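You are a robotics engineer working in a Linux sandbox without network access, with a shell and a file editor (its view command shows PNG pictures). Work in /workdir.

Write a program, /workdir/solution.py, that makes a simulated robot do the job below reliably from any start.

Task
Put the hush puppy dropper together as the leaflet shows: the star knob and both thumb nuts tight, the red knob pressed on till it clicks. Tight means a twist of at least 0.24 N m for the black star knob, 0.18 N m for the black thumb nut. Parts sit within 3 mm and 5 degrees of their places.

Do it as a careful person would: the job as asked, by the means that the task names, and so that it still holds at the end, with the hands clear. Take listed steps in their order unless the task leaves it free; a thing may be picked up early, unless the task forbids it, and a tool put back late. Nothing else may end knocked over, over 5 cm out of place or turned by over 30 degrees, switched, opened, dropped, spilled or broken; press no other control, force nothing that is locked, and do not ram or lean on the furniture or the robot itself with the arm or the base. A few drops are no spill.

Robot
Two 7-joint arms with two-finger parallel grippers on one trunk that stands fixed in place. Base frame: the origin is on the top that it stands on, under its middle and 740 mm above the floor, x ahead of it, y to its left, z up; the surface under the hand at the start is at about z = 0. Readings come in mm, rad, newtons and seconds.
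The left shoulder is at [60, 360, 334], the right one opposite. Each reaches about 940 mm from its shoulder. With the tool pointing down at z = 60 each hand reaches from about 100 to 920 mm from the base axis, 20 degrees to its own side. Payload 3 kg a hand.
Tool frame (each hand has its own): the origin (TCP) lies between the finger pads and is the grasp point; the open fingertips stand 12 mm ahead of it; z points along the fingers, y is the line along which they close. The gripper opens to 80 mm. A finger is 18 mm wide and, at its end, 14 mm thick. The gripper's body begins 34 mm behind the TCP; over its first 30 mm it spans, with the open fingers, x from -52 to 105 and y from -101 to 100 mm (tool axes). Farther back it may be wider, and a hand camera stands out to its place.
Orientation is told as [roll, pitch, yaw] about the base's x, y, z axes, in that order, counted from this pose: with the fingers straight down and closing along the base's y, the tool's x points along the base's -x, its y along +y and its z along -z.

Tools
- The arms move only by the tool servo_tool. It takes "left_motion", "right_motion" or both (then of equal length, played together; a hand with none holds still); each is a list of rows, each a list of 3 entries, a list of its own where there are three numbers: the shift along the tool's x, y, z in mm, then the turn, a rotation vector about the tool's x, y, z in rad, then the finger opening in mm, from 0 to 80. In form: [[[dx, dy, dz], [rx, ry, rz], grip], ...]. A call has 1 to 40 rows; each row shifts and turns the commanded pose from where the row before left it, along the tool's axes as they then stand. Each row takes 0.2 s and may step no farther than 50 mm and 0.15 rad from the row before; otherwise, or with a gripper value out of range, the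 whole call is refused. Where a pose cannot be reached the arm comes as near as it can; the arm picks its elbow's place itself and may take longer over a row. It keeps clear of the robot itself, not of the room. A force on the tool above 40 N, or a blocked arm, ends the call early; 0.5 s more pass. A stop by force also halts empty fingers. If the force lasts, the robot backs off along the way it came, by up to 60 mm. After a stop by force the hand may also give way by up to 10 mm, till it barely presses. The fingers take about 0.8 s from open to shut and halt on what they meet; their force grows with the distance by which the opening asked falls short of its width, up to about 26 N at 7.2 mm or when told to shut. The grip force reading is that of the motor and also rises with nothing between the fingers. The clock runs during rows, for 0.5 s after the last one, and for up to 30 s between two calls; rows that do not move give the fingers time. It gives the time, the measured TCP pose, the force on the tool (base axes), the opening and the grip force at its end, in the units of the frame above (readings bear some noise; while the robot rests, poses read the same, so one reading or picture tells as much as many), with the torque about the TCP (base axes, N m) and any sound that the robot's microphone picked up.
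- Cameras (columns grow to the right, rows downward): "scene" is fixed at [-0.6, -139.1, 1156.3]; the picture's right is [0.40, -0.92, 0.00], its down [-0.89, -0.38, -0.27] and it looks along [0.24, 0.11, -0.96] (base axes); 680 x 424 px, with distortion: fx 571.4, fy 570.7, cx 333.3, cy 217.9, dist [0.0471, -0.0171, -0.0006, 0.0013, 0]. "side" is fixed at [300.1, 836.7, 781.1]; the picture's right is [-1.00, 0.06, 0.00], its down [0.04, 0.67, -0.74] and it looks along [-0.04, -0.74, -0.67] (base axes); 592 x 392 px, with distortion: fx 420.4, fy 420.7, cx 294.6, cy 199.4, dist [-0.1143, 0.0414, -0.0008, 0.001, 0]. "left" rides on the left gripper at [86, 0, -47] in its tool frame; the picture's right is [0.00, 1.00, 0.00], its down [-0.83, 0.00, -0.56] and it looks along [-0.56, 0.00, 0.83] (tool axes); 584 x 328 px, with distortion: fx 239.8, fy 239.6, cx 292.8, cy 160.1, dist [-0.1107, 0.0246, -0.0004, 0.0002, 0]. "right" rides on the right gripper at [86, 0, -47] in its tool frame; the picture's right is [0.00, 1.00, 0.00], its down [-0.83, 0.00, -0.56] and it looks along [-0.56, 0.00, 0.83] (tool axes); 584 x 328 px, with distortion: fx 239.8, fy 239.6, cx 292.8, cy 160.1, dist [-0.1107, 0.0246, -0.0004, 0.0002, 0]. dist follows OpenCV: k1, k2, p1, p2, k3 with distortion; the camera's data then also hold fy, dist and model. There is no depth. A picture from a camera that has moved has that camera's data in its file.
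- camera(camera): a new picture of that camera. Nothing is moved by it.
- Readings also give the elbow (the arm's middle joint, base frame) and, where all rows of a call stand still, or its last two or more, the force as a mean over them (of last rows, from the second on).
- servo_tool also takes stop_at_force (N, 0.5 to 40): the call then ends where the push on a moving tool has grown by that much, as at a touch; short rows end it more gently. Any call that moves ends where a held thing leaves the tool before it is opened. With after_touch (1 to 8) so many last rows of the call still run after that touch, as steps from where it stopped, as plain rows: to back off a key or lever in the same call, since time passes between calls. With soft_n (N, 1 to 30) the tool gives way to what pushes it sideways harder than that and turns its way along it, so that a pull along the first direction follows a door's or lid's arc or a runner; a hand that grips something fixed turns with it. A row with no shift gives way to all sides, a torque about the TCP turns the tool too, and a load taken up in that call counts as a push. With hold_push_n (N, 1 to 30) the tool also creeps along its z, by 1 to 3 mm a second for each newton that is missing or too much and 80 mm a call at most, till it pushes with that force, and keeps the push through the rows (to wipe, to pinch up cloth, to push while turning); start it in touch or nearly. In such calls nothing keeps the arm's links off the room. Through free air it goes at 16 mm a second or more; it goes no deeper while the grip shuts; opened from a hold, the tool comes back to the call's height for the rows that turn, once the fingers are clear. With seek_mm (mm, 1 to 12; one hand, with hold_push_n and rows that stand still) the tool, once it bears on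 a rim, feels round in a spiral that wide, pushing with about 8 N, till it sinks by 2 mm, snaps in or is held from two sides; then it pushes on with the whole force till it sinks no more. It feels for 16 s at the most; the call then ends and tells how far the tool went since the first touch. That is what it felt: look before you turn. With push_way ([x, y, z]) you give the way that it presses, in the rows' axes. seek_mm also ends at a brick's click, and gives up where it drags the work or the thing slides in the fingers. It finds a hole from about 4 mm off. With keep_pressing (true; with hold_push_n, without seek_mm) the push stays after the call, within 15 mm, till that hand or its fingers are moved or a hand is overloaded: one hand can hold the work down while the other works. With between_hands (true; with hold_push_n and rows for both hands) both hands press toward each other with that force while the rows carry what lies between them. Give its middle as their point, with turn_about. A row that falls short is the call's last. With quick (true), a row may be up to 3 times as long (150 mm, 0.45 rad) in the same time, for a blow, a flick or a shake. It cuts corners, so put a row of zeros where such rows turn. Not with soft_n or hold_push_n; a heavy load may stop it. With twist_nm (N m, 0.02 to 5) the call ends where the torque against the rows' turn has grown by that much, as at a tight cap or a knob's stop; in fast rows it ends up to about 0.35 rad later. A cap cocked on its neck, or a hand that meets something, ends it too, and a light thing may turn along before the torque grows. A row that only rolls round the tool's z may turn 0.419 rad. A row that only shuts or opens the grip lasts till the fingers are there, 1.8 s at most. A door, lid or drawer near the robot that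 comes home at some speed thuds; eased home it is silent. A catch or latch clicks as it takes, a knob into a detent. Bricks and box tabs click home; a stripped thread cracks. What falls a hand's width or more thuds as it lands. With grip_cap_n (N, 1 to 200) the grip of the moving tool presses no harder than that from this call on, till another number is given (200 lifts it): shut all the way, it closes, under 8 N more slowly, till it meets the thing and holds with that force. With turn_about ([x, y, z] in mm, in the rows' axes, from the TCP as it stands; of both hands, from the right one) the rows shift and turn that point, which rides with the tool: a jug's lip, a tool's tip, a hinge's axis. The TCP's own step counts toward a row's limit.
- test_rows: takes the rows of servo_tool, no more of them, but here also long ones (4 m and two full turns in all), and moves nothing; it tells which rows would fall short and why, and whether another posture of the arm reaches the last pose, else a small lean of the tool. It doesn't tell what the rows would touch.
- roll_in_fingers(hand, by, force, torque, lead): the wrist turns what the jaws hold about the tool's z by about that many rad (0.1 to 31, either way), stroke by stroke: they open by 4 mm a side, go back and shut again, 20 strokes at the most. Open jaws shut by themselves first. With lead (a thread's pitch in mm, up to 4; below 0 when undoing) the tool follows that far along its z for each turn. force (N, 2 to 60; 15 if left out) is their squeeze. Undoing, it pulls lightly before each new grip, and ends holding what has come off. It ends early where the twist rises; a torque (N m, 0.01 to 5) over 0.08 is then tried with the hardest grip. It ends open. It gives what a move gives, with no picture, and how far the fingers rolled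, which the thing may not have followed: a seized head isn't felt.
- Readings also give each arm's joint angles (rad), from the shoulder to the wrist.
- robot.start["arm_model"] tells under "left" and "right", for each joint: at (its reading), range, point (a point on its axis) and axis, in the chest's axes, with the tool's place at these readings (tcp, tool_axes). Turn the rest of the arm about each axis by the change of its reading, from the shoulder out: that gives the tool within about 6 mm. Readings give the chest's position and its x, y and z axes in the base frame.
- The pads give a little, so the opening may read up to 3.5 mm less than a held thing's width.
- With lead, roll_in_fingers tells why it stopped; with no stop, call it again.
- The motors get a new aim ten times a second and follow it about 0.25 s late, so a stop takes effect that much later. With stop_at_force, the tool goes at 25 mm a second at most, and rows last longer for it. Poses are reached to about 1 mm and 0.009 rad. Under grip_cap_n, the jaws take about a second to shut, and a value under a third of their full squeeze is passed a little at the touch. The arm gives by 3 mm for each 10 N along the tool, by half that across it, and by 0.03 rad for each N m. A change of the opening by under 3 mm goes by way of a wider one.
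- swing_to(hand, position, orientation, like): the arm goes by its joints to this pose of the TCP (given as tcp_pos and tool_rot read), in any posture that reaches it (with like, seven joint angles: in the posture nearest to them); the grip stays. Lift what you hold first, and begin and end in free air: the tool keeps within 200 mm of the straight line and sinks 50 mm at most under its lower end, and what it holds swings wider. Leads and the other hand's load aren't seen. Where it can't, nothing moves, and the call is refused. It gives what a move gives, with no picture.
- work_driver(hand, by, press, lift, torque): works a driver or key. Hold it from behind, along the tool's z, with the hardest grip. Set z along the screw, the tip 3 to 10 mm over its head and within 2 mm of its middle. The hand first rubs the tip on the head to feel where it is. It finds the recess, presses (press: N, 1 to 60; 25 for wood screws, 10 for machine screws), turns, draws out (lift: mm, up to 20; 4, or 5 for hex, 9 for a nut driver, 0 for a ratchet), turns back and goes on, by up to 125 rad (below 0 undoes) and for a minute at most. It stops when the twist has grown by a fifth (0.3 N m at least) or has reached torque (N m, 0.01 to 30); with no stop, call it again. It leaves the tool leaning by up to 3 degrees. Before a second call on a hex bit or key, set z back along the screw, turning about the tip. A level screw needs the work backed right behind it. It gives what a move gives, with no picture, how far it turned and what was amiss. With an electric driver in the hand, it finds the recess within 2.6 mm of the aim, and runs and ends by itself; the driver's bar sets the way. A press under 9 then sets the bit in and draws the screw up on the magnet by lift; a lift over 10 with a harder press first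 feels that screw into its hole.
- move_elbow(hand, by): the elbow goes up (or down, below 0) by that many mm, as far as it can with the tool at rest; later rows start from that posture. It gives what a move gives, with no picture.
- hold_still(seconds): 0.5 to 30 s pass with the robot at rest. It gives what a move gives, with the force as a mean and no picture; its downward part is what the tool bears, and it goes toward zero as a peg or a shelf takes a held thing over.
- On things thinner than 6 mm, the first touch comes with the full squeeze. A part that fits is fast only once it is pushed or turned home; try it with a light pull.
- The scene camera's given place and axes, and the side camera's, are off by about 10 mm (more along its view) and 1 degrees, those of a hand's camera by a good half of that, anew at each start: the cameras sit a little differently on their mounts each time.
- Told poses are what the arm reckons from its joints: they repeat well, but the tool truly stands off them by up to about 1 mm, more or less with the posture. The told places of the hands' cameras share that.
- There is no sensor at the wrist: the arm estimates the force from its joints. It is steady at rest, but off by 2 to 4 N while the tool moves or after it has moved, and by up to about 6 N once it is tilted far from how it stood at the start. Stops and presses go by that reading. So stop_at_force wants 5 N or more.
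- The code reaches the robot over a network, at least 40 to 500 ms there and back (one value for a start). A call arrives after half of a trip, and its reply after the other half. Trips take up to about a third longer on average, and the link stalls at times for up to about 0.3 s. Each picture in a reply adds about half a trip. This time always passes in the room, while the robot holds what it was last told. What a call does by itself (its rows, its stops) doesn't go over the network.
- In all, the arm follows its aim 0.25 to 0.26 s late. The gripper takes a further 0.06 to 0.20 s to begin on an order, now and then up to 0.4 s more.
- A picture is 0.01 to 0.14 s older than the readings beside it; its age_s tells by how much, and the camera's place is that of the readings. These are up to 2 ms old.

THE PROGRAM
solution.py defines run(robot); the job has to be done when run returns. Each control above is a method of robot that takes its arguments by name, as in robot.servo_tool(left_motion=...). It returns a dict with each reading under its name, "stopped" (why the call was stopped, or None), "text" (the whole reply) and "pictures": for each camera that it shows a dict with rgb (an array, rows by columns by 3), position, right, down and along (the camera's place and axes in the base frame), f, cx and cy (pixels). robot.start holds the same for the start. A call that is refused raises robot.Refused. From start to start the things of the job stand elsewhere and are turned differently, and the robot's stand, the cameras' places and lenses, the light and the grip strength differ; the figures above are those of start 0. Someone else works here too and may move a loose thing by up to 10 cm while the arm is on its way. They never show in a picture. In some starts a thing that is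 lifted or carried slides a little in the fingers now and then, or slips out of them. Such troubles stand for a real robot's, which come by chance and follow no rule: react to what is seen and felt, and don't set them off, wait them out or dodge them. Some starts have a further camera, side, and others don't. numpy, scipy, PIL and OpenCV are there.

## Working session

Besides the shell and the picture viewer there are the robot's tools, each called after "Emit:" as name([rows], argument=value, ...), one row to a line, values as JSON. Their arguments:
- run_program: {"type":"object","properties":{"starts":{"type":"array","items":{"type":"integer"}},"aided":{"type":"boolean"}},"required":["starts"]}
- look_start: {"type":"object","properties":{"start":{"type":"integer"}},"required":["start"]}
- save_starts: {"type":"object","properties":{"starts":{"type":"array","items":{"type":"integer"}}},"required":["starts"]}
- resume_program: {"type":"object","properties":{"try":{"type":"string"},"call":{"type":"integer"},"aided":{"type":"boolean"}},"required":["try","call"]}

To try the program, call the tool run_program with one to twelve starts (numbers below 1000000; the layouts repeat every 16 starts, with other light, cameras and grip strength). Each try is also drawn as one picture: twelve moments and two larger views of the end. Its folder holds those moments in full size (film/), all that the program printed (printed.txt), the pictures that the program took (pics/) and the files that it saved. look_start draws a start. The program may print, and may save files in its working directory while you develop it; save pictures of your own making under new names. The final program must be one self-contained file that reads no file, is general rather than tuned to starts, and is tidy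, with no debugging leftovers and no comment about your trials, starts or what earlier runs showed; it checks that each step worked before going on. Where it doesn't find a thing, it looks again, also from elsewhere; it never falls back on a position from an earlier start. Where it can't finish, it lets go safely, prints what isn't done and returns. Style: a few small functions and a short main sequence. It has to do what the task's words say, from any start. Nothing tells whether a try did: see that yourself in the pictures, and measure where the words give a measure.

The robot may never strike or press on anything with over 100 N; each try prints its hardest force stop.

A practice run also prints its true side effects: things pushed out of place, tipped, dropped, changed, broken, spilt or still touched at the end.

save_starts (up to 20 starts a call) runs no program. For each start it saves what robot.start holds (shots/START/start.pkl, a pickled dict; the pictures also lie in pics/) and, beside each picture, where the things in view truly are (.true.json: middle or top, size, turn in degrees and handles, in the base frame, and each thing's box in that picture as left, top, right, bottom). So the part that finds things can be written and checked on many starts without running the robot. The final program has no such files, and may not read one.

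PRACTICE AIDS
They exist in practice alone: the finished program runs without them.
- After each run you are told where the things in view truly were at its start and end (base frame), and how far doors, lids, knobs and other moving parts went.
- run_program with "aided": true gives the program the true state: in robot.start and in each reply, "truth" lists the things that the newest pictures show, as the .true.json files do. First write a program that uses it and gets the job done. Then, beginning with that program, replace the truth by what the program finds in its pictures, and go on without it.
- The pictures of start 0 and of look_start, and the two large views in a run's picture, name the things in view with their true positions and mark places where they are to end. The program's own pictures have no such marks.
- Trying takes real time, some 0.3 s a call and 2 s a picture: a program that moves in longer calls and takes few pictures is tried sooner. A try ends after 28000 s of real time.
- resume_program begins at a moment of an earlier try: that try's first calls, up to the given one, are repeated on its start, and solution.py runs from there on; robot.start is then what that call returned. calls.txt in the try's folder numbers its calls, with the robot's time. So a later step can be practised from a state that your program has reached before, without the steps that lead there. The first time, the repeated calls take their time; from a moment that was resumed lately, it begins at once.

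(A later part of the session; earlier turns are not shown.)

```bash
cd /workdir && cat src/60_plan*
```

```text
# ---------------------------------------------------------------- grasps

TILTS = np.radians([*range(-180, 180, 15), -38, -22, 22, 38])


class Hold:
    """A way of gripping a kind of part.

    places lists (point, closing direction, cost) in the part's frame, depths how far the TCP may stay
    behind such a point. The fingers come with the opening and close to the width; they still get a
    grip if a touch stops them early by no more than the shortfall.
    """

    def __init__(self, kind, places, depths, width, opening, shortfall=4.5):
        self.kind, self.places, self.depths = kind, places, depths
        self.width, self.opening, self.shortfall = width, float(opening), shortfall

    @cached_property
    def grasps(self):
        """The tool poses in the part's frame, and their costs."""
        boxes, found = hand_boxes(self.width + 6, self.opening), []
        for (point, closing, cost), tilt, depth in product(self.places, TILTS, self.depths):
            along = -Y if closing[2] else -Z
            pose = frame(np.column_stack([np.cross(closing, along), closing, along]), point)
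            pose = pose @ turn(tilt * Y) @ shift(-depth * Z)
            if (along[2] or abs(tilt) < 0.1) and hand_gaps(boxes, pose, SHAPES[self.kind].skin).min() > 0.1:
                found.append((pose, cost + 2 * abs(tilt) + 0.15 * abs(depth - self.depths[0])))
        return [np.array(column) for column in zip(*found)]


def across(*heights):
    return [((0, 0, height), X, 0.4 * rank) for rank, height in enumerate(heights)]


def both_ways(places):
    return [(point, sign * closing, cost) for point, closing, cost in places for sign in (1, -1)]


def radial(radius, height, middle, turns):
    ways = [apply(turn((middle + angle) * Z), X) for angle in turns]
    return both_ways([(radius * way + height * Z, way, abs(angle)) for way, angle in zip(ways, turns)])


HOLDS = [
    Hold("cup", across(18), (0, 5), 55.6, 68),
    Hold("arm", both_ways([((0, y, 9), X, abs(y - 44) / 15) for y in (34, 44, 58, 72)]), (4.5, 7), 35.8, 48),
    Hold("arm", both_ways([((x, 0, 9), Y, 4) for x in (-39, 39)]), (4.5, 7), 19.6, 30),
    Hold("star knob", radial(0.6, 20, 0, [0]), (0, 5, 9), 35.5, 47),
    Hold("star knob", both_ways([((0, 0, 20), apply(turn(a * Z), X), 3) for a in (-0.21, 0.21)]), (0, 5, 9), 35.5, 47),
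    Hold("nozzle", across(39), (9, 5, 0), 46, 57),
    Hold("nozzle", [((0, 0, 52), X, 3)], (4, 8), 30, 38),
    Hold("ring", radial(18.6, 2.5, 0, [0]), (11,), 8.7, 21),
    Hold("hopper", radial(50.5, 68, np.pi / 2, (0, 0.35, -0.35, 0.7, -0.7, 0.95, -0.95)), (0, 5), 3, 22, 12),
    Hold("plunger", across(104), (0, 4, 7), 12, 32),
    Hold("spring", across(27, 20), (5, 0, 9), 19.4, 31),
    Hold("spring", [((0, 0, 16.2), Z, 3)], (5, 9, 12, 14), 32.5, 43),
    Hold("bridge", [((x, 0, 5), Y, abs(x) / 20) for x in (0, 18, -18)], (8,), 24, 38),
    Hold("thumb nut", across(9), (5, 7, 9, 11), 27.6, 38),
    Hold("red knob", across(22.4), (0, 4), 32, 43),
]
SYMMETRY = {"arm": 1, "hopper": 2, "bridge": 2, "star knob": 5}
STAND_OFF = 80
PARKS = {"left": shift((290, 660, CEILING)) @ turn(0.9 * Z) @ DOWN, "right": shift((340, -385, CEILING)) @ DOWN}
Plan = namedtuple("Plan", "cost arm hold pose grasp direct")


def usual_hold(kind):
    return next(hold for hold in HOLDS if hold.kind == kind)


def spins(kind):
    """The turns about its own axis that leave a part as it was."""
    return turn(np.outer(angles(SYMMETRY.get(kind, 24)), Z))


@cache
def final_lean(kind, degrees):
    """The lean at which a part comes to rest when it is set down with about this one."""
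    def height(angle):
        part = Part(kind, turn(np.radians(angle) * X))
        return part.centre[2] - part.skin[:, 2].min()

    degrees = 5 * round(degrees / 5) + 5
    while (lower := min((degrees, degrees - 5, degrees + 5), key=height)) != degrees:
        degrees = lower
    return np.radians(abs(degrees))


# ---------------------------------------------------------------- planning

class Planner:
    """Chooses arms, grasps and ways through the room."""

    def __init__(self, arms, room):
        self.arms, self.room = arms, room
        self.parks = {arm: PARKS[arm.side] for arm in arms}

    def other(self, arm):
        return self.arms[arm is self.arms[0]]

    @cache
    def rest_of_robot(self, arm):
        """Spheres (middle, radius) for the trunk and the other arm when it is parked."""
        other = self.other(arm)
        parked = np.column_stack([other.spheres(other.postures(self.parks[other][None])[0])[0], SPHERE_RADII])
        posts = [(*other.points[0, :2], 330, 78), (-60, 0, 800, 25), (0, 0, 130, 22)]
        return np.vstack([parked, [(x, y, z, radius) for x, y, top, radius in posts for z in range(0, top, 60)]])

    def strain(self, arm, joints):
        """A cost for each posture from the arm's joint limits and the room that its links need."""
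        costs = np.exp(-arm.spare_angles(joints) / 0.15).sum(1) + np.exp(3 - 5 * joints[:, 3]) + 0.3 * joints[:, 2] ** 2
        spheres, robot = arm.spheres(joints), self.rest_of_robot(arm)
        spare = (cdist(spheres.reshape(-1, 3), robot[:, :3]) - robot[:, 3]).min(1).reshape(len(joints), -1)
        spare = (spare - SPHERE_RADII).min(1)
        gaps = cKDTree(self.room.skins()[::5]).query(spheres[:, :18], distance_upper_bound=200)[0].min(1)
        costs += gap_cost((gaps - 62) / 25) + gap_cost((arm.elbow_edge(joints) - RIGHT_WALL) / 25)
        return costs + 3 * np.exp(-spare / 20) + BLOCKED * (spare < -25)

    def reaching(self, arm, tools):
        joints, reached = arm.postures(tools)
        return np.where(reached, self.strain(arm, joints), np.inf)

    def effort(self, arm, hold, tools, without):
        """A cost for each tool pose of going there, gripping or letting go, and leaving again."""
        shape, tools = tools.shape[:-2], tools.reshape(-1, 4, 4)
        costs, back = np.where(lean(tools) > 1.4, 0.0, np.inf), tools @ shift(-STAND_OFF * Z)
        for poses, share, penalty in ((tools, 1, np.inf), (back, 0.3, np.inf), (shift(50 * Z) @ tools, 0.3, np.inf),
                                      (shift(50 * Z) @ back, 0.1, 3), (shift(100 * Z) @ back, 0.1, 3)):
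            for measure in (lambda some: self.reaching(arm, some),
                            lambda some: self.room.crowding(some, hold.width, hold.opening, without)):
                if (possible := costs < BLOCKED).any():
                    more = measure(poses[possible])
                    costs[possible] += np.where(more < BLOCKED, share * more, penalty)
        return costs.reshape(shape)

    def seating(self, arm, hold, grasps, seat, without=None):
        """For each grasp: the cost of seating the part with it, and the part's best pose on the seat."""
        targets = seat @ spins(hold.kind)
        costs = np.full((len(grasps), len(targets)), np.inf)
        usable = lean(grasps) > (np.pi - 0.15 if hold.kind == "ring" else 1.4)
        costs[usable] = self.effort(arm, hold, targets @ grasps[usable, None], without)
        return costs.min(1), targets[costs.argmin(1)]

    def fitter(self, part, seat):
        """The least cost of seating a part that lies handy, and the arm that has it."""
        hold = usual_hold(part.kind)
        grasps, costs = (column[hold.grasps[1] < 1.9] for column in hold.grasps)
        return min(((min(20, *self.seating(arm, hold, grasps, seat, part)[0] + costs), arm) for arm in self.arms),
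                   key=lambda option: option[0])

    def resting(self, arm, hold, grasps, part, fitter):
        """For each grasp: the cost of putting the part down for the fitting arm, and its best pose there."""
        spots, targets, prices = self.room.free_spots(part.shape.radius + 22, part), [np.eye(4)], [np.inf]
        places = np.array([arm.points[0], fitter.points[0], part.centre, self.room.seated[0].pose[:3, 3]])
        to_arm, to_fitter, to_part, to_dropper = cdist(places[:, :2], spots[:, :2])
        awkward = ((to_arm - 470) / 300) ** 4 + ((to_fitter - 470) / 160) ** 4 + 2 * (to_part < 60) + to_part / 100
        awkward += 3 * np.exp(-(self.room.distance_to_tall(spots, part) / 90) ** 2) + 6 * np.exp(-(to_dropper / 130) ** 2)
        leans = np.unique(np.maximum(np.round(np.degrees(lean(part.pose)), -1) - (0, 45, 60, 75, 180), 0))
        for _ in range(min(4, len(spots))):
            spot, price = spots[awkward.argmin()], awkward.min()
            awkward[norm(spots - spot, axis=1) < 70] += 10
            for attitude in attitudes(leans, 12):
                resting = Part(part.kind, attitude)
                targets.append(shift(spot - (*resting.centre[:2], resting.skin[:, 2].min() - 0.5)) @ attitude)
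                final = final_lean(part.kind, round(np.degrees(lean(attitude))))
                prices.append(price + 6 * np.sqrt(final) + 2 * abs(final - lean(attitude))
                              + 0.3 * norm(turn_vector(attitude @ inverse(part.pose))))
        costs = self.effort(arm, hold, np.array(targets) @ grasps[:, None], part) + prices
        return costs.min(1), np.array(targets)[costs.argmin(1)]

    def short_hop(self, plan, part):
        """The tool poses of a short, low way that takes a part from where it lies to a level spot."""
        tool, spots = part.pose @ plan.grasp, self.room.free_spots(part.shape.radius + 10, part)
        offsets = spots - part.pose[:3, 3]
        offsets = offsets[np.argsort(norm(offsets, axis=1))[:200:5]]
        costs = self.effort(plan.arm, plan.hold, shift(offsets + Z) @ tool, part) + norm(offsets, axis=1) / 100
        ways = shift(np.linspace(0, offsets * (1, 1, 0), 6, axis=1) + 14 * Z)
        costs += self.room.crowding((ways @ tool).reshape(-1, 4, 4), 0, 70, part).reshape(len(ways), -1).max(1)
        best = costs.argmin()
        print("hop", offsets[best], costs[best])  # dev
        return [*(ways @ tool)[best, [0, -1]], shift(offsets[best] + 2 * Z) @ tool]

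    def picks(self, arm, hold, grasps, part, avoid):
        """For each grasp: the cost of picking the part up with it, and the part's pose that goes with it."""
        poses = part.pose @ spins(part.kind)
        if part.kind in REVERSIBLE:
            poses = np.concatenate([poses, poses @ turn(np.pi * X, part.shape.centre)])
        tools = poses @ grasps[:, None]
        costs = self.effort(arm, hold, tools, part) + 0.5 * (np.pi - lean(tools)) ** 2
        for failed in avoid:
            change = inverse(failed.pose @ failed.grasp) @ tools
            costs += 4 * (failed.arm is arm) * (norm(change[..., :3, 3], axis=-1) < 20) * (change.trace(0, 2, 3) > 3.8)
        return costs.min(1), poses[costs.argmin(1)]

    def access(self, part, *more_things):
        """The least cost of picking a part up, were these things in the room as well."""
        hold = usual_hold(part.kind)
        self.room.fixtures += more_things
        cost = min(self.picks(arm, hold, hold.grasps[0], part, [])[0].min() for arm in self.arms)
        self.room.fixtures = [thing for thing in self.room.fixtures if thing not in more_things]
        return cost

    def choose(self, part, seat, avoid):
        """The best plan for picking a part up: to seat it directly or else to put it down handier first."""
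        least, fitter = self.fitter(part, seat)
        holds, plans = [hold for hold in HOLDS if hold.kind == part.kind], []
        for hold, limit in [(holds[0], 1.9), *product(holds, [np.inf])]:
            grasps, costs = (column[hold.grasps[1] < limit] for column in hold.grasps)
            for arm in self.arms:
                picks, poses = self.picks(arm, hold, grasps, part, avoid)
                direct, staged = np.full((2, len(grasps)), np.inf)
                able = picks < BLOCKED
                direct[able] = (picks + costs)[able] + self.seating(arm, hold, grasps[able], seat, part)[0]
                if limit == np.inf and picks.min() + least + 3 < min([BLOCKED, *direct] + [plan.cost for plan in plans]):
                    few = np.argsort(picks + costs / 2)[:min(12, able.sum())]
                    staged[few] = (picks + costs / 2)[few] + self.resting(arm, hold, grasps[few], part, fitter)[0] + least + 3
                best = np.minimum(direct, staged).argmin()
                plans.append(Plan(min(direct[best], staged[best]), arm, hold, poses[best], grasps[best], direct[best] < staged[best]))
            if min(plan.cost for plan in plans) < least + 3:
                break
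        plan = min(plans, key=lambda option: option.cost)
        print("choose", part.kind, plan.arm.side, "total %.1f" % plan.cost, "direct" if plan.direct else "STAGED", "fitter", fitter.side, "%.1f" % least, "tilt %.0f world %.0f" % (np.degrees(np.pi - lean(plan.grasp)), np.degrees(np.pi - lean(plan.pose @ plan.grasp))), plan.grasp[:3, 3].round())  # dev
        return plan

    def grasp_pose(self, plan, part):
        """The tool pose for a plan's grasp, leant a little aside if the robot's own body is in the way."""
        tool = part.pose @ plan.grasp
        tools = turn(np.outer((0, 1, -1, 2, -2, 3, -3), 0.013 * tool[:3, 1]), tool[:3, 3] - 200 * Z) @ tool
        free = self.room.crowding(tools, plan.hold.width, plan.hold.opening, part) < BLOCKED
        for option in (tool, *tools[1:][free[1:]]):
            if plan.arm.can_follow(option):
                return option
        raise Setback(f"the {part.kind} is out of reach")

    def handiest(self, tools, wound_back=0):
        """The best arm and the best of these tool poses, with the wrist wound back by about this angle."""
        options = []
        for arm in self.arms:
            wound = arm.sense * (arm.limits[:, 6].mean() - arm.postures(tools)[0][:, 6])
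            costs = sum(self.reaching(arm, shift(rise * Z) @ tools) for rise in (0, 40, STAND_OFF))
            costs += 6 * abs(wound - wound_back) + 3 * self.is_parked(arm)
            options.append((costs.min(), arm, tools[costs.argmin()]))
        return min(options, key=lambda option: option[0])[1:]

    def way_cost(self, arm, courses):
        """A cost for each of several ways, which are given as rows of postures."""
        joints = courses[:, 1:].reshape(-1, 7)
        tools = arm.chain(joints)[0]
        costs = self.strain(arm, joints) + self.room.crowding(tools, 0, max(arm.width, arm.opening) + 10)
        costs += BLOCKED * (arm.spare_angles(joints).min(1) < 0.101)
        if arm.load:
            skins = np.array([apply(tool, arm.load.skin[:300]) for tool in tools])
            costs += gap_cost(cKDTree(self.room.obstacles()).query(skins, distance_upper_bound=30)[0].min(1) / 8 - 0.4)
        costs = costs.reshape(len(courses), -1)
        return costs.mean(1) + 5 * (costs.max(1) > BLOCKED)

    def is_free(self, arm, goal):
        way = np.array([arm.pose, *steps(arm.pose, goal, 8, 0.06)])
        return self.way_cost(arm, arm.track(way[None], arm.joints))[0] < 4 and arm.can_follow(goal)

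    def overhead(self, arm, tools):
        """The tool poses, each raised until it is well above everything."""
        rises = np.minimum(np.maximum(self.room.headroom(tools, arm.load), 0), CEILING - tools[:, 2, 3])
        return shift(np.outer(rises, Z)) @ tools

    def way_up(self, arm, pose, joints):
        """A pose above everything that lies on a free straight line from this one, and the posture there."""
        options = []
        for reach, rightings in ((0, [0]), (90, [0, 0.5]), (160, [0.5, 1])):
            ends = [shift((*offset, reach)) @ pose @ turn(righting * np.cross(Z, -pose[2, :3]))
                    for offset in circle(reach, angles(8 if reach else 1)) for righting in rightings]
            tops = self.overhead(arm, np.array(ends))
            courses = arm.track(np.array([between(pose, top, np.linspace(0, 1, 17) ** 1.5) for top in tops]), joints)
            costs = np.where(arm.postures(tops)[1], self.way_cost(arm, courses) + reach / 300, np.inf)
            options += zip(costs, tops, courses[:, -1])
            cost, top, posture = min(options, key=lambda option: option[0])
            if cost < 1.8:
                break
        return top, posture

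    def crossings(self, arm, goal, posture):
        """Ways over everything to a pose. Each has three stretches; in the second only the wrist rolls."""
        first, fractions, ways = arm.postures(arm.pose[None])[0][0], np.linspace(0, 1, 13), []
        first[6] += 2 * np.pi * round((arm.joints - first)[6] / 2 / np.pi)
        low = min(arm.pose[2, 3], goal[2, 3])
        for (ahead, height), share in product(((0, low), (0, 300), (420, low)), (0.75, 0.5, 1, 0.25, 0)):
            joints = np.tile(first + share * (posture - first), (len(fractions), 1))
            joints[:, 6] = np.linspace(first[6], posture[6], len(fractions))
            roll = arm.chain(joints)[0]
            roll[:, 0, 3], roll[:, 2, 3] = max(roll[0, 0, 3], ahead), height
            way = np.vstack([between(arm.pose, roll[0], fractions), roll, between(roll[-1], goal, fractions)])
            slopes = cdist(way[:, :2, 3], way[:, :2, 3])
            way[1:-1, 2, 3] = (self.overhead(arm, way)[:, 2, 3] - slopes).max(1)[1:-1]
            ways.append(way)
        return np.split(np.array(ways), 3, axis=1)

    def cruise(self, arm, goal, posture):
        """Crosses in rows, as long swings stray from their line; a swing rolls the wrist on the spot."""
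        there, roll, onward = self.crossings(arm, goal, posture)
        before, after = arm.track(there, arm.joints), arm.track(onward[:, ::-1], posture)[:, ::-1]
        costs = self.way_cost(arm, np.hstack([before, np.linspace(before[:, -1], after[:, 0], 13, axis=1), after]))
        costs += np.linspace(0, 0.6, len(costs))
        choices = np.argsort(costs)[:(costs < costs.min() + 2).sum()]
        way = next((way for way in choices if arm.can_follow(*there[way], *roll[way], *onward[way])), None)
        if way is None and costs.min() > 5:
            raise Setback(f"the {arm.side} arm finds no way")
        way = choices[0] if way is None else way
        print("cruise", arm.side, way, "%.1f" % costs[way], np.array([there[way, 0], roll[way, 0], goal])[:, :3, 3].round().tolist(), (after[way, 0] - before[way, -1]).round(1))  # dev
        arm.glide(*there[way, 1:], step=45)
        try:
            arm.swing(roll[way, -1], after[way, 0])
        except Refusal:
            arm.glide(*roll[way])
        arm.glide(*onward[way, 1:], step=45)

    def is_parked(self, arm):
        return norm(arm.pose - self.parks[arm]) < 10

    def park(self, arm):
        if not self.is_parked(arm):
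            self.travel(arm, self.parks[arm])

    def travel(self, arm, goal):
        """Takes a hand to a pose in free air: straight if that is short or high, and free; else over everything."""
        if goal is not self.parks[arm]:
            self.park(self.other(arm))
        posture = arm.postures(goal[None])[0][0]
        way = steps(arm.pose, goal, 20, np.pi)
        simple = len(way) < 3 or self.room.headroom(way, arm.load).max() < 10
        if not (simple and abs(posture - arm.joints).max() < 0.7 and self.is_free(arm, goal)):
            arm.glide(self.way_up(arm, arm.pose, arm.joints)[0])
            self.cruise(arm, *self.way_up(arm, goal, posture))
        if norm(goal - arm.pose) > 3:
            arm.glide(goal)
```

```bash
cd /workdir && grep -e Setback -e Stopped -e assembled -e "passed its limit" -e blocked runs/023_*/log.txt | sed 's/runs\/023_//; s/\/log.txt//' | cut -c1-150 | head -70; cat dev/L
```

```text
start34:[305 438] Setback with the star knob: the star knob slipped out of the fingers
start34:[440 652] Setback with the star knob: the star knob slipped out of the fingers
start34:[1481 2149] Setback with the red knob: the red knob does not go in
start34:[1571 2304] Setback with the red knob: the red knob does not go in
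start34:[1661 2459] Setback with the red knob: the red knob does not go in
start34:[1666 2470] Setback with the red knob: the red knob slipped out of the fingers
start35:[204 288] Setback with the arm: the arm slipped out of the fingers
start35:[596 826] STOP servo_tool stopped in row 1 (right hand): the force on the tool passed its limit at 40 N (the readings are from after the stop)
start35:[596 826] Setback with the ring: the fingers missed the ring
start35:[1293 1750] The dropper is assembled.
start36:[195 290] Setback with the arm: the arm slipped out of the fingers
start36:[615 858] Setback with the ring: the ring slipped out of the fingers
start36:[1131 1582] Setback with the spring: the spring is not where it seemed to be
start36:[1198 1669] Setback with the spring: the spring is not where it seemed to be
start36:[1262 1761] Setback with the spring: the spring is not where it seemed to be
start36:[1327 1860] Setback with the spring: the spring is not where it seemed to be
start36:[1394 1966] Setback with the spring: the spring is not where it seemed to be
start36:[1459 2071] Setback with the spring: the spring is not where it seemed to be
start36:[1524 2175] Setback with the spring: the spring is not where it seemed to be
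start36:[1524 2175] Stopped, as the spring could not be fitted. Not done: spring, bridge, thumb nut, thumb nut, red knob.
start37:[1158 1665] The dropper is assembled.
start38:[1159 1709] The dropper is assembled.
start40:[962 1192] Setback with the thumb nut: the thumb nut does not get tight
start40:[1087 1314] Setback with the thumb nut: the thumb nut does not get tight
start40:[1212 1436] Setback with the thumb nut: the thumb nut does not get tight
start40:[1337 1558] Setback with the thumb nut: the thumb nut does not get tight
start40:[1462 1681] Setback with the thumb nut: the thumb nut does not get tight
start40:[1587 1803] Setback with the thumb nut: the thumb nut does not get tight
start40:[1716 1937] Setback with the thumb nut: the thumb nut does not get tight
start40:[1845 2071] Setback with the thumb nut: the thumb nut does not get tight
start40:[1845 2071] Stopped, as the thumb nut could not be fitted. Not done: thumb nut, thumb nut, red knob.
start41:[1198 1679] The dropper is assembled.
start42:[945 1458] Setback with the thumb nut: the thumb nut slipped out of the fingers
start42:[1263 1962] The dropper is assembled.
start43:[1124 1606] The dropper is assembled.
start45:[1186 1638] The dropper is assembled.
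#!/bin/bash
# dev/L RUN FROM [TO] [width] : compact log of steps
sed -n "/===== $2 /,/===== ${3:-99} /p" /workdir/runs/$1/log.txt | grep '^\[' | grep -v -e 'at grasp' -e '\] assembly' -e 'MOVED black th' -e 'as much as was' -e '\] hover' | sed 's/  */ /g; s/\[ /[/g; s/ \]/]/g' | cut -c1-${4:-150}
```

```bash
cd /workdir && dev/L 023_start34 11 | grep -v cruise | head -70
```

```text
[1399 2005] ===== 11 red knob
[1399 2005] choose red knob right total 3.0 direct fitter right 0.1 tilt 45 world 45 [0. 0. 22.]
[1420 2034] seen red knob 0.76 [0.05 0.25 -0.33] at [461.9 -240.2 0.3] lean 0.0 | err [-0.1 0.8 -0.1] tilt 0
[1425 2042] gripped 31.2 21.1 [-0.2 1.3 1.1]
[1428 2045] load [0. 0.1 0.02] [0.01 -0. 0.] 0.87 -> 0.87 at [461.7 -240.1 50.1] lean 0.0 | err [-0.3 0.9 0.7] tilt 0
[1444 2063] load [0.9 0.04 -0.53] [0. -6.33 -0.] 0.77 -> 0.88 at [319.3 200.5 274.6] lean 7.0 | err [-0.7 0.4 1.1] tilt 1
[1444 2063] adjust stand 12 [0.21 0.08 0.] 0.66 at [317.6 200.5 0.] lean 0.0 | err [-1.5 2.1 -0.5] tilt 0
[1444 2063] adjust stand 12 [-0.04 -0.01 0.04] 0.66 at [317.5 200.5 0.] lean 0.0 | err [-1.5 2.1 -0.5] tilt 0
[1444 2063] adjust plunger 1 [-0.69 0.16 -0.] 0.60 at [318.6 200.9 104.9] lean 1.7 | err [-2.3 -0.3 0.9] tilt 0
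[1447 2068] felt [-0.38 0.51 13.23] [1.9 0.6 -1.6]
[1448 2085] felt [1.22 -2.19 12.43] [1.7 3.2 5.2]
[1460 2094] load [1. -0.07 -0.64] [-0.01 -4.87 0.] 0.75 -> 0.87 at [317.5 196.6 269.7] lean 6.5 | err [-1.5 0. 2.2] tilt 1
[1460 2094] adjust stand 12 [0.64 -0.55 0.] 0.68 at [317.7 200. 0.] lean 0.0 | err [-1.4 1.3 -0.5] tilt 0
[1460 2094] adjust stand 12 [-0.04 -0.04 0.05] 0.68 at [317.7 200. 0.] lean 0.0 | err [-1.4 1.3 -0.5] tilt 0
[1460 2094] adjust plunger 1 [0.41 0.1 0.] 0.11 at [319.4 200.5 105.] lean 2.0 | err [-1.8 -0.8 0.9] tilt 0
[1463 2099] felt [0.24 0.77 13.95] [1.8 1.5 -2.]
[1464 2116] felt [0.34 -1.63 13.55] [2.5 2.4 6.8]
[1476 2125] load [0.04 0.02 0.02] [0. -0.04 0.] 0.87 -> 0.87 at [315.1 197.8 269.] lean 2.2 | err [-0.6 0.6 2.5] tilt 3
[1476 2125] adjust stand 12 [0.19 -0.22 0.] 0.69 at [317.6 199.8 0.] lean 0.0 | err [-1.4 1. -0.5] tilt 0
[1476 2125] adjust stand 12 [-0.04 -0.03 0.1] 0.70 at [317.6 199.7 0.1] lean 0.0 | err [-1.5 1. -0.4] tilt 0
[1476 2125] adjust plunger 1 [0. 0. 0.] 0.00 at [319.4 200.3 105.] lean 2.0 | err [-1.9 -1. 1.] tilt 0
[1479 2130] felt [-0.51 -0.08 13.92] [2.8 0.2 -1.8]
[1480 2147] felt [0.59 -1.48 13.42] [1.8 1.3 4.6]
[1481 2149] Setback with the red knob: the red knob does not go in
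[1481 2149] put down inf [0. 0. 0.] 0.0
[1489 2165] load [-2.6 -0.03 0.68] [-0. 0.53 -0.] 0.45 -> 0.71 at [461.7 -240. 48.1] lean 0.3 | err [-0.4 1.1 -0.3] tilt 0
[1493 2172] choose red knob right total 2.8 direct fitter right 0.1 tilt 38 world 38 [0. 0. 22.]
[1510 2189] seen red knob 0.74 [-0.09 0.24 0.27] at [461.2 -240.3 0.4] lean 0.0 | err [0.2 0.7 -0.] tilt 0
[1515 2196] gripped 31.0 20.9 [-0.9 -0.2 -2.]
[1518 2199] load [0.17 0.08 0.28] [0.01 -5.43 -0.01] 0.66 -> 0.86 at [460.7 -238.5 50.3] lean 5.4 | err [-0.1 1.3 -0.2] tilt 0
[1534 2218] load [0.73 0.06 -0.36] [0.01 -5.81 -0.] 0.73 -> 0.87 at [314. 199. 273.7] lean 7.5 | err [-0.4 0.5 1.1] tilt 4
[1534 2218] adjust stand 12 [-0.27 0.11 0.] 0.64 at [317.6 199.8 0.] lean 0.0 | err [-1.4 1.2 -0.5] tilt 0
[1534 2218] adjust stand 12 [-0.04 0.04 0.06] 0.64 at [317.6 199.9 0.1] lean 0.0 | err [-1.5 1.3 -0.4] tilt 0
[1534 2218] adjust plunger 1 [-0.22 0.59 0.] 0.68 at [319.5 201.4 105.] lean 2.6 | err [-2.3 -0.5 0.9] tilt 0
[1537 2223] felt [-0.64 -0.01 13.34] [2.7 1. -1.8]
[1538 2240] felt [1.96 -0.51 12.44] [0.1 1.4 5.9]
[1550 2249] load [1.02 -0.02 -0.69] [-0. -6.08 0.] 0.79 -> 0.85 at [317.7 197.5 271.4] lean 8.3 | err [-1. -0. 1.8] tilt 4
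[1550 2249] adjust stand 12 [0.33 0.54 0.] 0.66 at [317.5 200.4 -0.] lean 0.0 | err [-1.6 1.6 -0.5] tilt 0
[1550 2249] adjust stand 12 [-0.02 0.01 0.08] 0.66 at [317.5 200.4 0.1] lean 0.0 | err [-1.6 1.6 -0.4] tilt 0
[1550 2249] adjust plunger 1 [-0.16 0.45 0.] 0.61 at [319.5 202.5 105.] lean 2.9 | err [-2.6 0.5 0.9] tilt 0
[1553 2254] felt [-0.42 0.19 14.44] [2. 1.8 -0.2]
[1554 2271] felt [0.78 2.39 13.44] [0.2 -1.5 5.7]
[1566 2280] load [0.06 -0.04 0.05] [-0. -0.07 -0.] 0.84 -> 0.87 at [315.1 202.2 268.7] lean 2.8 | err [-0.8 -0. 2.3] tilt 4
[1566 2280] adjust stand 12 [0. -0.03 0.] 0.70 at [317.7 200.4 0.] lean 0.0 | err [-1.4 1.7 -0.5] tilt 0
[1566 2280] adjust stand 12 [-0.04 -0.05 0.14] 0.70 at [317.7 200.3 0.1] lean 0.0 | err [-1.4 1.7 -0.4] tilt 0
[1566 2280] adjust plunger 1 [0. 0. 0.] 0.00 at [319.7 202.4 105.1] lean 2.9 | err [-2.4 -0.6 1.] tilt 0
[1569 2286] felt [0.31 -0.11 12.9] [1.8 0.3 -1.4]
[1570 2303] felt [2.41 -0.11 12.7] [1.4 -0.6 6.]
[1571 2304] Setback with the red knob: the red knob does not go in
[1571 2304] put down inf [0. 0. 0.] 0.0
[1579 2321] load [-1.36 -0.01 0.62] [-0. 5.3 -0.] 0.62 -> 0.77 at [462.4 -242.4 49.3] lean 5.3 | err [0.3 -0.1 0.8] tilt 3
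[1583 2328] choose red knob right total 2.7 direct fitter right 0.1 tilt 38 world 38 [0. 0. 22.]
[1600 2344] seen red knob 0.74 [-1.83 0.33 -1.03] at [460.4 -239.8 -0.1] lean 0.0 | err [0.4 0.2 -0.5] tilt 0
[1605 2352] gripped 31.0 21.4 [-0.2 -0.7 -0.2]
[1608 2354] load [0.01 0.07 -0.09] [0.01 0.01 -0.] 0.86 -> 0.86 at [459.7 -239.9 49.7] lean 0.0 | err [-0.3 1.1 0.3] tilt 0
[1624 2373] load [1.1 0.07 -0.78] [0.01 -10.3 -0.] 0.53 -> 0.73 at [314. 199. 274.6] lean 13.4 | err [-1.1 0.2 1.7] tilt 3
[1624 2373] adjust stand 12 [0.41 0.34 -0.] 0.58 at [317.8 200.7 0.] lean 0.0 | err [-1.2 1.9 -0.5] tilt 0
[1624 2373] adjust stand 12 [0.01 -0. -0.05] 0.58 at [317.8 200.7 -0.1] lean 0.0 | err [-1.3 1.9 -0.6] tilt 0
[1624 2373] adjust plunger 1 [-0.13 0.31 -0.] 0.49 at [319.5 203.1 104.9] lean 2.7 | err [-2.4 0.1 0.8] tilt 0
[1627 2378] felt [-0.5 -0.7 13.89] [3.7 0.7 -2.4]
[1628 2395] felt [0.5 -2.6 13.29] [4.4 1.8 6.7]
[1640 2404] load [0.02 0.01 0.04] [0. -0.02 0.] 0.79 -> 0.82 at [313.6 199. 268.9] lean 2.8 | err [-0.3 -0.2 1.5] tilt 7
[1640 2404] adjust stand 12 [-0.1 0.53 0.] 0.67 at [317.2 201.3 0.] lean 0.0 | err [-1.9 2.2 -0.5] tilt 0
[1640 2404] adjust stand 12 [-0.01 -0.02 0.04] 0.67 at [317.1 201.3 0.] lean 0.0 | err [-1.9 2.2 -0.5] tilt 0
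[1640 2404] adjust plunger 1 [-0.16 0.08 -0.] 0.65 at [319.2 203.5 105.] lean 3.2 | err [-2.3 0.8 0.9] tilt 0
[1643 2409] felt [-0.47 -0.33 13.62] [3.3 1.8 -1.]
[1644 2426] felt [1.83 -0.73 13.22] [1.3 1.2 4.2]
[1656 2435] load [0.01 0.01 -0.01] [0. -0. 0.] 0.82 -> 0.84 at [315.2 201.7 269.] lean 3.0 | err [-0.8 0.5 1.6] tilt 6
[1656 2435] adjust stand 12 [-0.57 0.61 0.] 0.65 at [317. 201.8 0.] lean 0.0 | err [-2. 2.9 -0.5] tilt 0
[1656 2435] adjust stand 12 [-0.06 0.02 0.03] 0.65 at [317. 201.9 0.] lean 0.0 | err [-2.1 3. -0.5] tilt 0
```

```bash
cd /workdir && dev/L 023_start40 8 | grep -v cruise | head -50
```

```text
[707 903] ===== 8 bridge
[707 903] choose bridge right total 1.7 direct fitter right 0.8 tilt 0 world 0 [0. 0. 13.]
[724 924] seen bridge 0.84 [0.96 -0.46 -0.] at [310.6 -135.3 16.1] lean 0.0 | err [-0.4 -0.3 0.1] tilt 0
[729 931] gripped 23.8 30.4 [1.1 0.5 -0.4]
[732 934] load [-0.71 0. 0.5] [0. 0.18 0.04] 0.67 -> 0.78 at [310.2 -135.4 65.4] lean 0.2 | err [-0.8 0.6 -0.6] tilt 0
[748 950] load [0. 0.04 0.02] [-0. -0.01 -0.03] 0.74 -> 0.74 at [214.1 105.6 274.2] lean 0.4 | err [-0.9 0.6 0.2] tilt 0
[748 950] adjust stand 9 [-0.08 0.07 0.] 0.63 at [214.5 104.3 -0.] lean 0.0 | err [-0.5 0.3 -0.5] tilt 0
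[748 950] adjust stand 9 [-0.05 0.01 0.22] 0.63 at [214.4 104.3 0.2] lean 0.0 | err [-0.6 0.3 -0.3] tilt 0
[748 950] adjust hopper 1 [-0.07 0.19 0.02] 0.64 at [213.3 106. 116.7] lean 0.0 | err [-0.7 -0. 0.2] tilt 0
[751 958] felt [-0.2 0.28 -0.52] [-1.1 0. 4.2]
[751 958] felt [-0.2 0.28 -0.52] [-1.1 0. 4.2]
[764 969] adjust stand 9 [0.22 0.11 0.] 0.69 at [214.6 104.4 -0.] lean 0.0 | err [-0.4 0.4 -0.5] tilt 0
[764 969] adjust stand 9 [-0.01 0. 0.1] 0.69 at [214.6 104.4 0.1] lean 0.0 | err [-0.4 0.4 -0.4] tilt 0
[764 969] adjust hopper 1 [-0.01 0.06 0.02] 0.73 at [213.5 106.2 116.6] lean 0.0 | err [-0.5 0.2 0.1] tilt 0
[764 969] seated bridge [-0.4 -0.64 -0.06] 0.69 at [213.1 105.5 196.6] lean 0.0 | err [-0.9 0.5 -0.4] tilt 0
[764 969] ===== 9 thumb nut
[764 969] choose thumb nut left total 2.5 direct fitter right 0.8 tilt 22 world 22 [0. -3. 15.]
[790 1009] seen thumb nut 0.72 [0.73 0.32 -0.04] at [147. -99.3 0.1] lean 0.0 | err [0. 0.7 0.1] tilt 0
[795 1016] gripped 26.9 29.8 [1.9 -0.5 -2.]
[798 1019] load [-0.89 -0.05 0.49] [0.01 1.39 0.] 0.68 -> 0.79 at [146.7 -99.4 48.7] lean 1.4 | err [0.8 0.5 -1.3] tilt 0
[814 1034] load [-0.01 -0.02 0.01] [0. 0.03 0.] 0.66 -> 0.65 at [209.6 176.4 261.3] lean 0.1 | err [0.6 0.4 -0.7] tilt 1
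[814 1034] adjust stand 10 [0.91 0.05 -0.] 0.63 at [215.5 104.5 -0.] lean 0.0 | err [0.5 0.5 -0.5] tilt 0
[814 1034] adjust stand 10 [0.03 -0.05 -0.18] 0.63 at [215.6 104.4 -0.2] lean 0.0 | err [0.6 0.5 -0.7] tilt 0
[814 1034] adjust hopper 1 [0.1 -0.12 -0.01] 0.60 at [214.6 106. 116.4] lean 0.0 | err [0.6 0. -0.1] tilt 0
[817 1040] felt [0.43 0.07 5.02] [1.6 -0.3 -1.]
[817 1040] felt [0.43 0.07 5.02] [1.6 -0.3 -1.]
[830 1050] adjust stand 10 [0.38 0.35 -0.] 0.63 at [215.9 104.8 -0.] lean 0.0 | err [1. 0.8 -0.5] tilt 0
[830 1050] adjust stand 10 [-0.02 -0.05 -0.13] 0.63 at [215.9 104.7 -0.1] lean 0.0 | err [0.9 0.7 -0.6] tilt 0
[830 1050] adjust hopper 1 [0.04 0.1 -0.01] 0.59 at [215. 106.4 116.4] lean 0.0 | err [-0. -0.6 -0.1] tilt 0
[830 1050] seated thumb nut [0.07 -0.81 5.3] 0.58 at [211.9 175.6 211.7] lean 0.0 | err [-0.1 -0.4 -1.3] tilt 0
[843 1079] P shut [212.1 175.9 224.6] q7 -3.18 yaw -103 w 26.9 [0.7 0.8 1.6] 0.08 | [213.0, 175.0, 220.0] 131.0 0 (92.0, 0)
[844 1080] P turn False [212.2 175.9 224.6] q7 -3.04 yaw -111 w 26.9 [0.4 0.4 0.2] -0.06 | [213.0, 175.0, 220.0] 123.0 0 (92.0, 0)
[848 1084] P shut [212.1 176. 224.3] q7 -3.30 yaw -96 w 26.9 [0.5 -0.4 0.3] 0.02 | [213.0, 175.0, 220.0] 123.0 0 (92.0, 0)
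[849 1084] P turn False [212.3 175.9 224.3] q7 -3.06 yaw -110 w 26.9 [0.2 0.5 0.7] 0.15 | [213.0, 175.0, 220.0] 108.0 0 (92.0, 0)
[853 1088] P shut [212.1 176.9 224.2] q7 -3.06 yaw -110 w 26.9 [1.2 0.6 -0.3] 0.09 | [212.0, 176.0, 220.0] 109.0 0 (92.0, 0)
[854 1089] P turn False [212.1 176.9 224.2] q7 -3.06 yaw -110 w 26.9 [1.2 0.3 -0.1] 0.07 | [212.0, 176.0, 220.0] 109.0 0 (92.0, 0)
[858 1093] P shut [211.8 175.8 225.3] q7 -3.05 yaw -110 w 26.9 [0.1 0.1 -0.2] -0.02 | [212.0, 175.0, 220.0] 109.0 0 (92.0, 0)
[859 1094] P turn False [211.8 175.8 225.3] q7 -3.05 yaw -110 w 26.9 [0.1 0.3 -0.3] -0.01 | [212.0, 175.0, 220.0] 109.0 0 (92.0, 0)
[863 1098] P shut [211.7 176.9 224.1] q7 -3.06 yaw -110 w 26.9 [1.2 0.4 -0.3] -0.02 | [212.0, 176.0, 220.0] 109.0 0 (92.0, 0)
[864 1098] P turn False [211.7 176.9 224.1] q7 -3.05 yaw -111 w 26.9 [0.8 0.1 0.1] 0.05 | [212.0, 176.0, 220.0] 109.0 0 (92.0, 0)
[868 1102] P shut [211.2 175.5 223.9] q7 -3.04 yaw -111 w 26.9 [1.7 0.4 -0.6] 0.0 | [212.0, 175.0, 220.0] 109.0 0 (92.0, 0)
[869 1103] P turn False [211.2 175.6 223.9] q7 -3.03 yaw -111 w 26.9 [0.9 -0.5 -1.] -0.05 | [212.0, 175.0, 220.0] 108.0 0 (92.0, 0)
[873 1107] P shut [212.2 175.9 224.3] q7 -3.30 yaw -96 w 25.4 [0. 1.5 -0.7] 0.04 | [213.0, 175.0, 220.0] 107.0 0 (92.0, 0)
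[874 1108] P turn False [212.2 175.9 224.2] q7 -3.04 yaw -111 w 25.4 [2.2 0.3 -1.7] -0.07 | [213.0, 175.0, 220.0] 92.0 0 (92.0, 0)
[878 1112] P shut [211.6 177. 223.9] q7 -3.29 yaw -97 w 26.9 [2.5 0.2 -0.5] 0.13 | [212.0, 175.0, 220.0] 93.0 0 (92.0, 0)
[879 1113] P turn False [211.9 177. 223.9] q7 -3.05 yaw -110 w 26.9 [1.6 0.2 0.5] -0.05 | [212.0, 176.0, 220.0] 79.0 0 (92.0, 0)
[883 1117] P shut [211.3 175.5 225.] q7 -3.06 yaw -110 w 26.9 [1.9 -0.1 -1.] -0.01 | [212.0, 175.0, 220.0] 79.0 0 (92.0, 0)
[884 1118] P turn False [211.3 175.6 224.9] q7 -3.03 yaw -112 w 26.9 [2.3 -0.3 -0.3] -0.19 | [212.0, 175.0, 220.0] 78.0 0 (92.0, 0)
[888 1122] P shut [212. 177. 224.8] q7 -3.27 yaw -97 w 27.3 [-0.5 0.3 0.6] 0.0 | [212.0, 175.0, 220.0] 77.0 0 (92.0, 0)
[889 1123] P turn False [212.2 177. 224.7] q7 -3.06 yaw -110 w 27.3 [0.3 0. -1.] -0.06 | [212.0, 175.0, 220.0] 65.0 0 (92.0, 0)
```

```bash
cd /workdir && dev/L 023_start36 7 | grep -v cruise | head -50
```

```text
[958 1341] ===== 7 spring
[958 1341] choose spring left total 18.4 STAGED fitter right 1.3 tilt 90 world 15 [0. 14. 16.]
[984 1383] seen spring 0.55 [-2.77 0.3 1.42] at [459.9 -204.6 8.9] lean 90.0 | err [-1.9 -0.4 -0.1] tilt 90
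[984 1383] choose spring left total 16.8 STAGED fitter right 1.3 tilt 90 world 18 [0. 14. 16.]
[1001 1402] seen spring 0.56 [-0.06 -0.05 0.47] at [456. -172. 9.3] lean 90.0 | err [-2.1 0.1 0.3] tilt 90
[1001 1402] choose spring left total 17.6 STAGED fitter right 1.3 tilt 90 world 19 [0. 14. 16.]
[1018 1423] seen spring 0.55 [0.14 -0.55 -1.35] at [458.7 -172.2 8.] lean 90.0 | err [-1.9 -0.4 -1.] tilt 90
[1018 1423] choose spring left total 17.4 STAGED fitter right 1.3 tilt 90 world 7 [0. 14. 16.]
[1035 1442] seen spring 0.56 [-0.12 0.68 2.26] at [459.6 -204.5 10.2] lean 90.0 | err [-2. -0.3 1.2] tilt 90
[1040 1449] gripped 32.2 31.8 [1.2 -1. 1.2]
[1043 1452] load [-0. -0. 0.01] [0.01 -0. -0.] 0.40 -> 0.42 at [459.5 -204.7 60.] lean 90.0 | err [-2.1 0.4 1.] tilt 90
[1043 1452] put down 9.452674988231946 [420. -131.5 18.] 89.99999999999999
[1051 1465] load [-1.09 -0.03 -0.33] [0. -6.77 0.01] 0.17 -> 0.44 at [420.3 -131.1 68.5] lean 89.8 | err [-0.8 0.1 1.5] tilt 91
[1055 1472] choose spring right total 16.1 STAGED fitter right 1.3 tilt 90 world 0 [0. 5. 16.]
[1081 1516] seen spring 0.64 [-1.02 -1.01 -1.88] at [419. -99.1 17.3] lean 90.0 | err [-0.1 -0.3 0.3] tilt 90
[1081 1516] choose spring right total 17.0 STAGED fitter right 1.3 tilt 90 world 3 [0. 5. 16.]
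[1098 1538] seen spring 0.66 [-0.57 0.06 -0.05] at [418.7 -99.1 17.3] lean 90.0 | err [-0.6 -0.3 0.3] tilt 90
[1098 1538] choose spring right total 17.0 STAGED fitter right 1.3 tilt 90 world 2 [0. 5. 16.]
[1115 1561] seen spring 0.65 [0.84 0.18 0.05] at [419.2 -98.9 17.3] lean 90.0 | err [0.2 -0.1 0.3] tilt 90
[1115 1561] choose spring right total 17.0 STAGED fitter right 1.3 tilt 90 world 0 [0. 5. 16.]
[1131 1582] seen spring 0.67 [0.05 -0.15 -0.46] at [419.3 -99. 16.9] lean 90.0 | err [0.2 -0.2 -0.1] tilt 90
[1131 1582] Setback with the spring: the spring is not where it seemed to be
[1131 1582] choose spring right total 17.0 STAGED fitter right 1.3 tilt 90 world 3 [0. 5. 16.]
[1147 1603] seen spring 0.69 [-0.13 0.16 0.42] at [419. -98.9 17.3] lean 90.0 | err [0.1 -0.1 0.3] tilt 90
[1147 1603] choose spring right total 17.1 STAGED fitter right 1.3 tilt 90 world 8 [0. 5. 16.]
[1164 1626] seen spring 0.70 [-0.45 -0.06 -0.06] at [418.6 -99. 17.2] lean 90.0 | err [-0.3 -0.2 0.2] tilt 90
[1164 1626] choose spring right total 16.9 STAGED fitter right 1.3 tilt 90 world 1 [0. 5. 16.]
[1181 1647] seen spring 0.66 [0.57 0.12 -0.13] at [419.2 -98.8 17.1] lean 90.0 | err [0.2 -0. 0.1] tilt 90
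[1181 1647] choose spring right total 17.0 STAGED fitter right 1.3 tilt 90 world 3 [0. 5. 16.]
[1198 1669] seen spring 0.66 [-0.35 -0.03 0.34] at [418.9 -98.9 17.4] lean 90.0 | err [-0.1 -0.1 0.4] tilt 90
[1198 1669] Setback with the spring: the spring is not where it seemed to be
[1198 1669] choose spring right total 17.0 STAGED fitter right 1.3 tilt 90 world 2 [0. 5. 16.]
[1214 1692] seen spring 0.69 [-0.34 -0.04 0.02] at [418.9 -98.9 17.4] lean 90.0 | err [-0.5 -0.1 0.4] tilt 90
[1214 1692] choose spring right total 17.0 STAGED fitter right 1.3 tilt 90 world 2 [0. 5. 16.]
[1230 1716] seen spring 0.63 [0.32 -0.01 -0.42] at [419. -98.9 17.] lean 90.0 | err [-0.1 -0.1 0.] tilt 90
[1230 1716] choose spring right total 17.0 STAGED fitter right 1.3 tilt 90 world 1 [0. 5. 16.]
[1246 1738] seen spring 0.66 [-0.43 -0.06 0.11] at [418.9 -99. 17.1] lean 90.0 | err [-0.6 -0.2 0.1] tilt 90
[1246 1738] choose spring right total 17.0 STAGED fitter right 1.3 tilt 90 world 2 [0. 5. 16.]
[1262 1761] seen spring 0.64 [-0.1 0.11 -0.33] at [419.1 -98.9 16.8] lean 90.0 | err [-0.7 -0.1 -0.2] tilt 90
[1262 1761] Setback with the spring: the spring is not where it seemed to be
[1262 1761] choose spring right total 17.0 STAGED fitter right 1.3 tilt 90 world 1 [0. 5. 16.]
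[1278 1785] seen spring 0.65 [0.15 -0.06 0.22] at [418.9 -98.9 17.] lean 90.0 | err [-0.5 -0.1 0.] tilt 90
[1278 1785] choose spring right total 17.0 STAGED fitter right 1.3 tilt 90 world 1 [0. 5. 16.]
[1294 1810] seen spring 0.63 [-0.63 -0.09 0.18] at [419. -99.1 17.2] lean 90.0 | err [-1.1 -0.2 0.2] tilt 90
[1294 1810] choose spring right total 17.0 STAGED fitter right 1.3 tilt 90 world 1 [0. 5. 16.]
[1310 1835] seen spring 0.67 [0.74 0.11 -0.12] at [419.1 -98.9 17.1] lean 90.0 | err [-0.4 -0.1 0.1] tilt 90
[1310 1835] choose spring right total 17.0 STAGED fitter right 1.3 tilt 90 world 3 [0. 5. 16.]
[1327 1860] seen spring 0.68 [0.45 -0.08 0.09] at [419.2 -99. 17.2] lean 90.0 | err [0. -0.2 0.2] tilt 90
[1327 1860] Setback with the spring: the spring is not where it seemed to be
[1327 1860] choose spring right total 17.2 STAGED fitter right 1.3 tilt 90 world 7 [0. 5. 16.]
```

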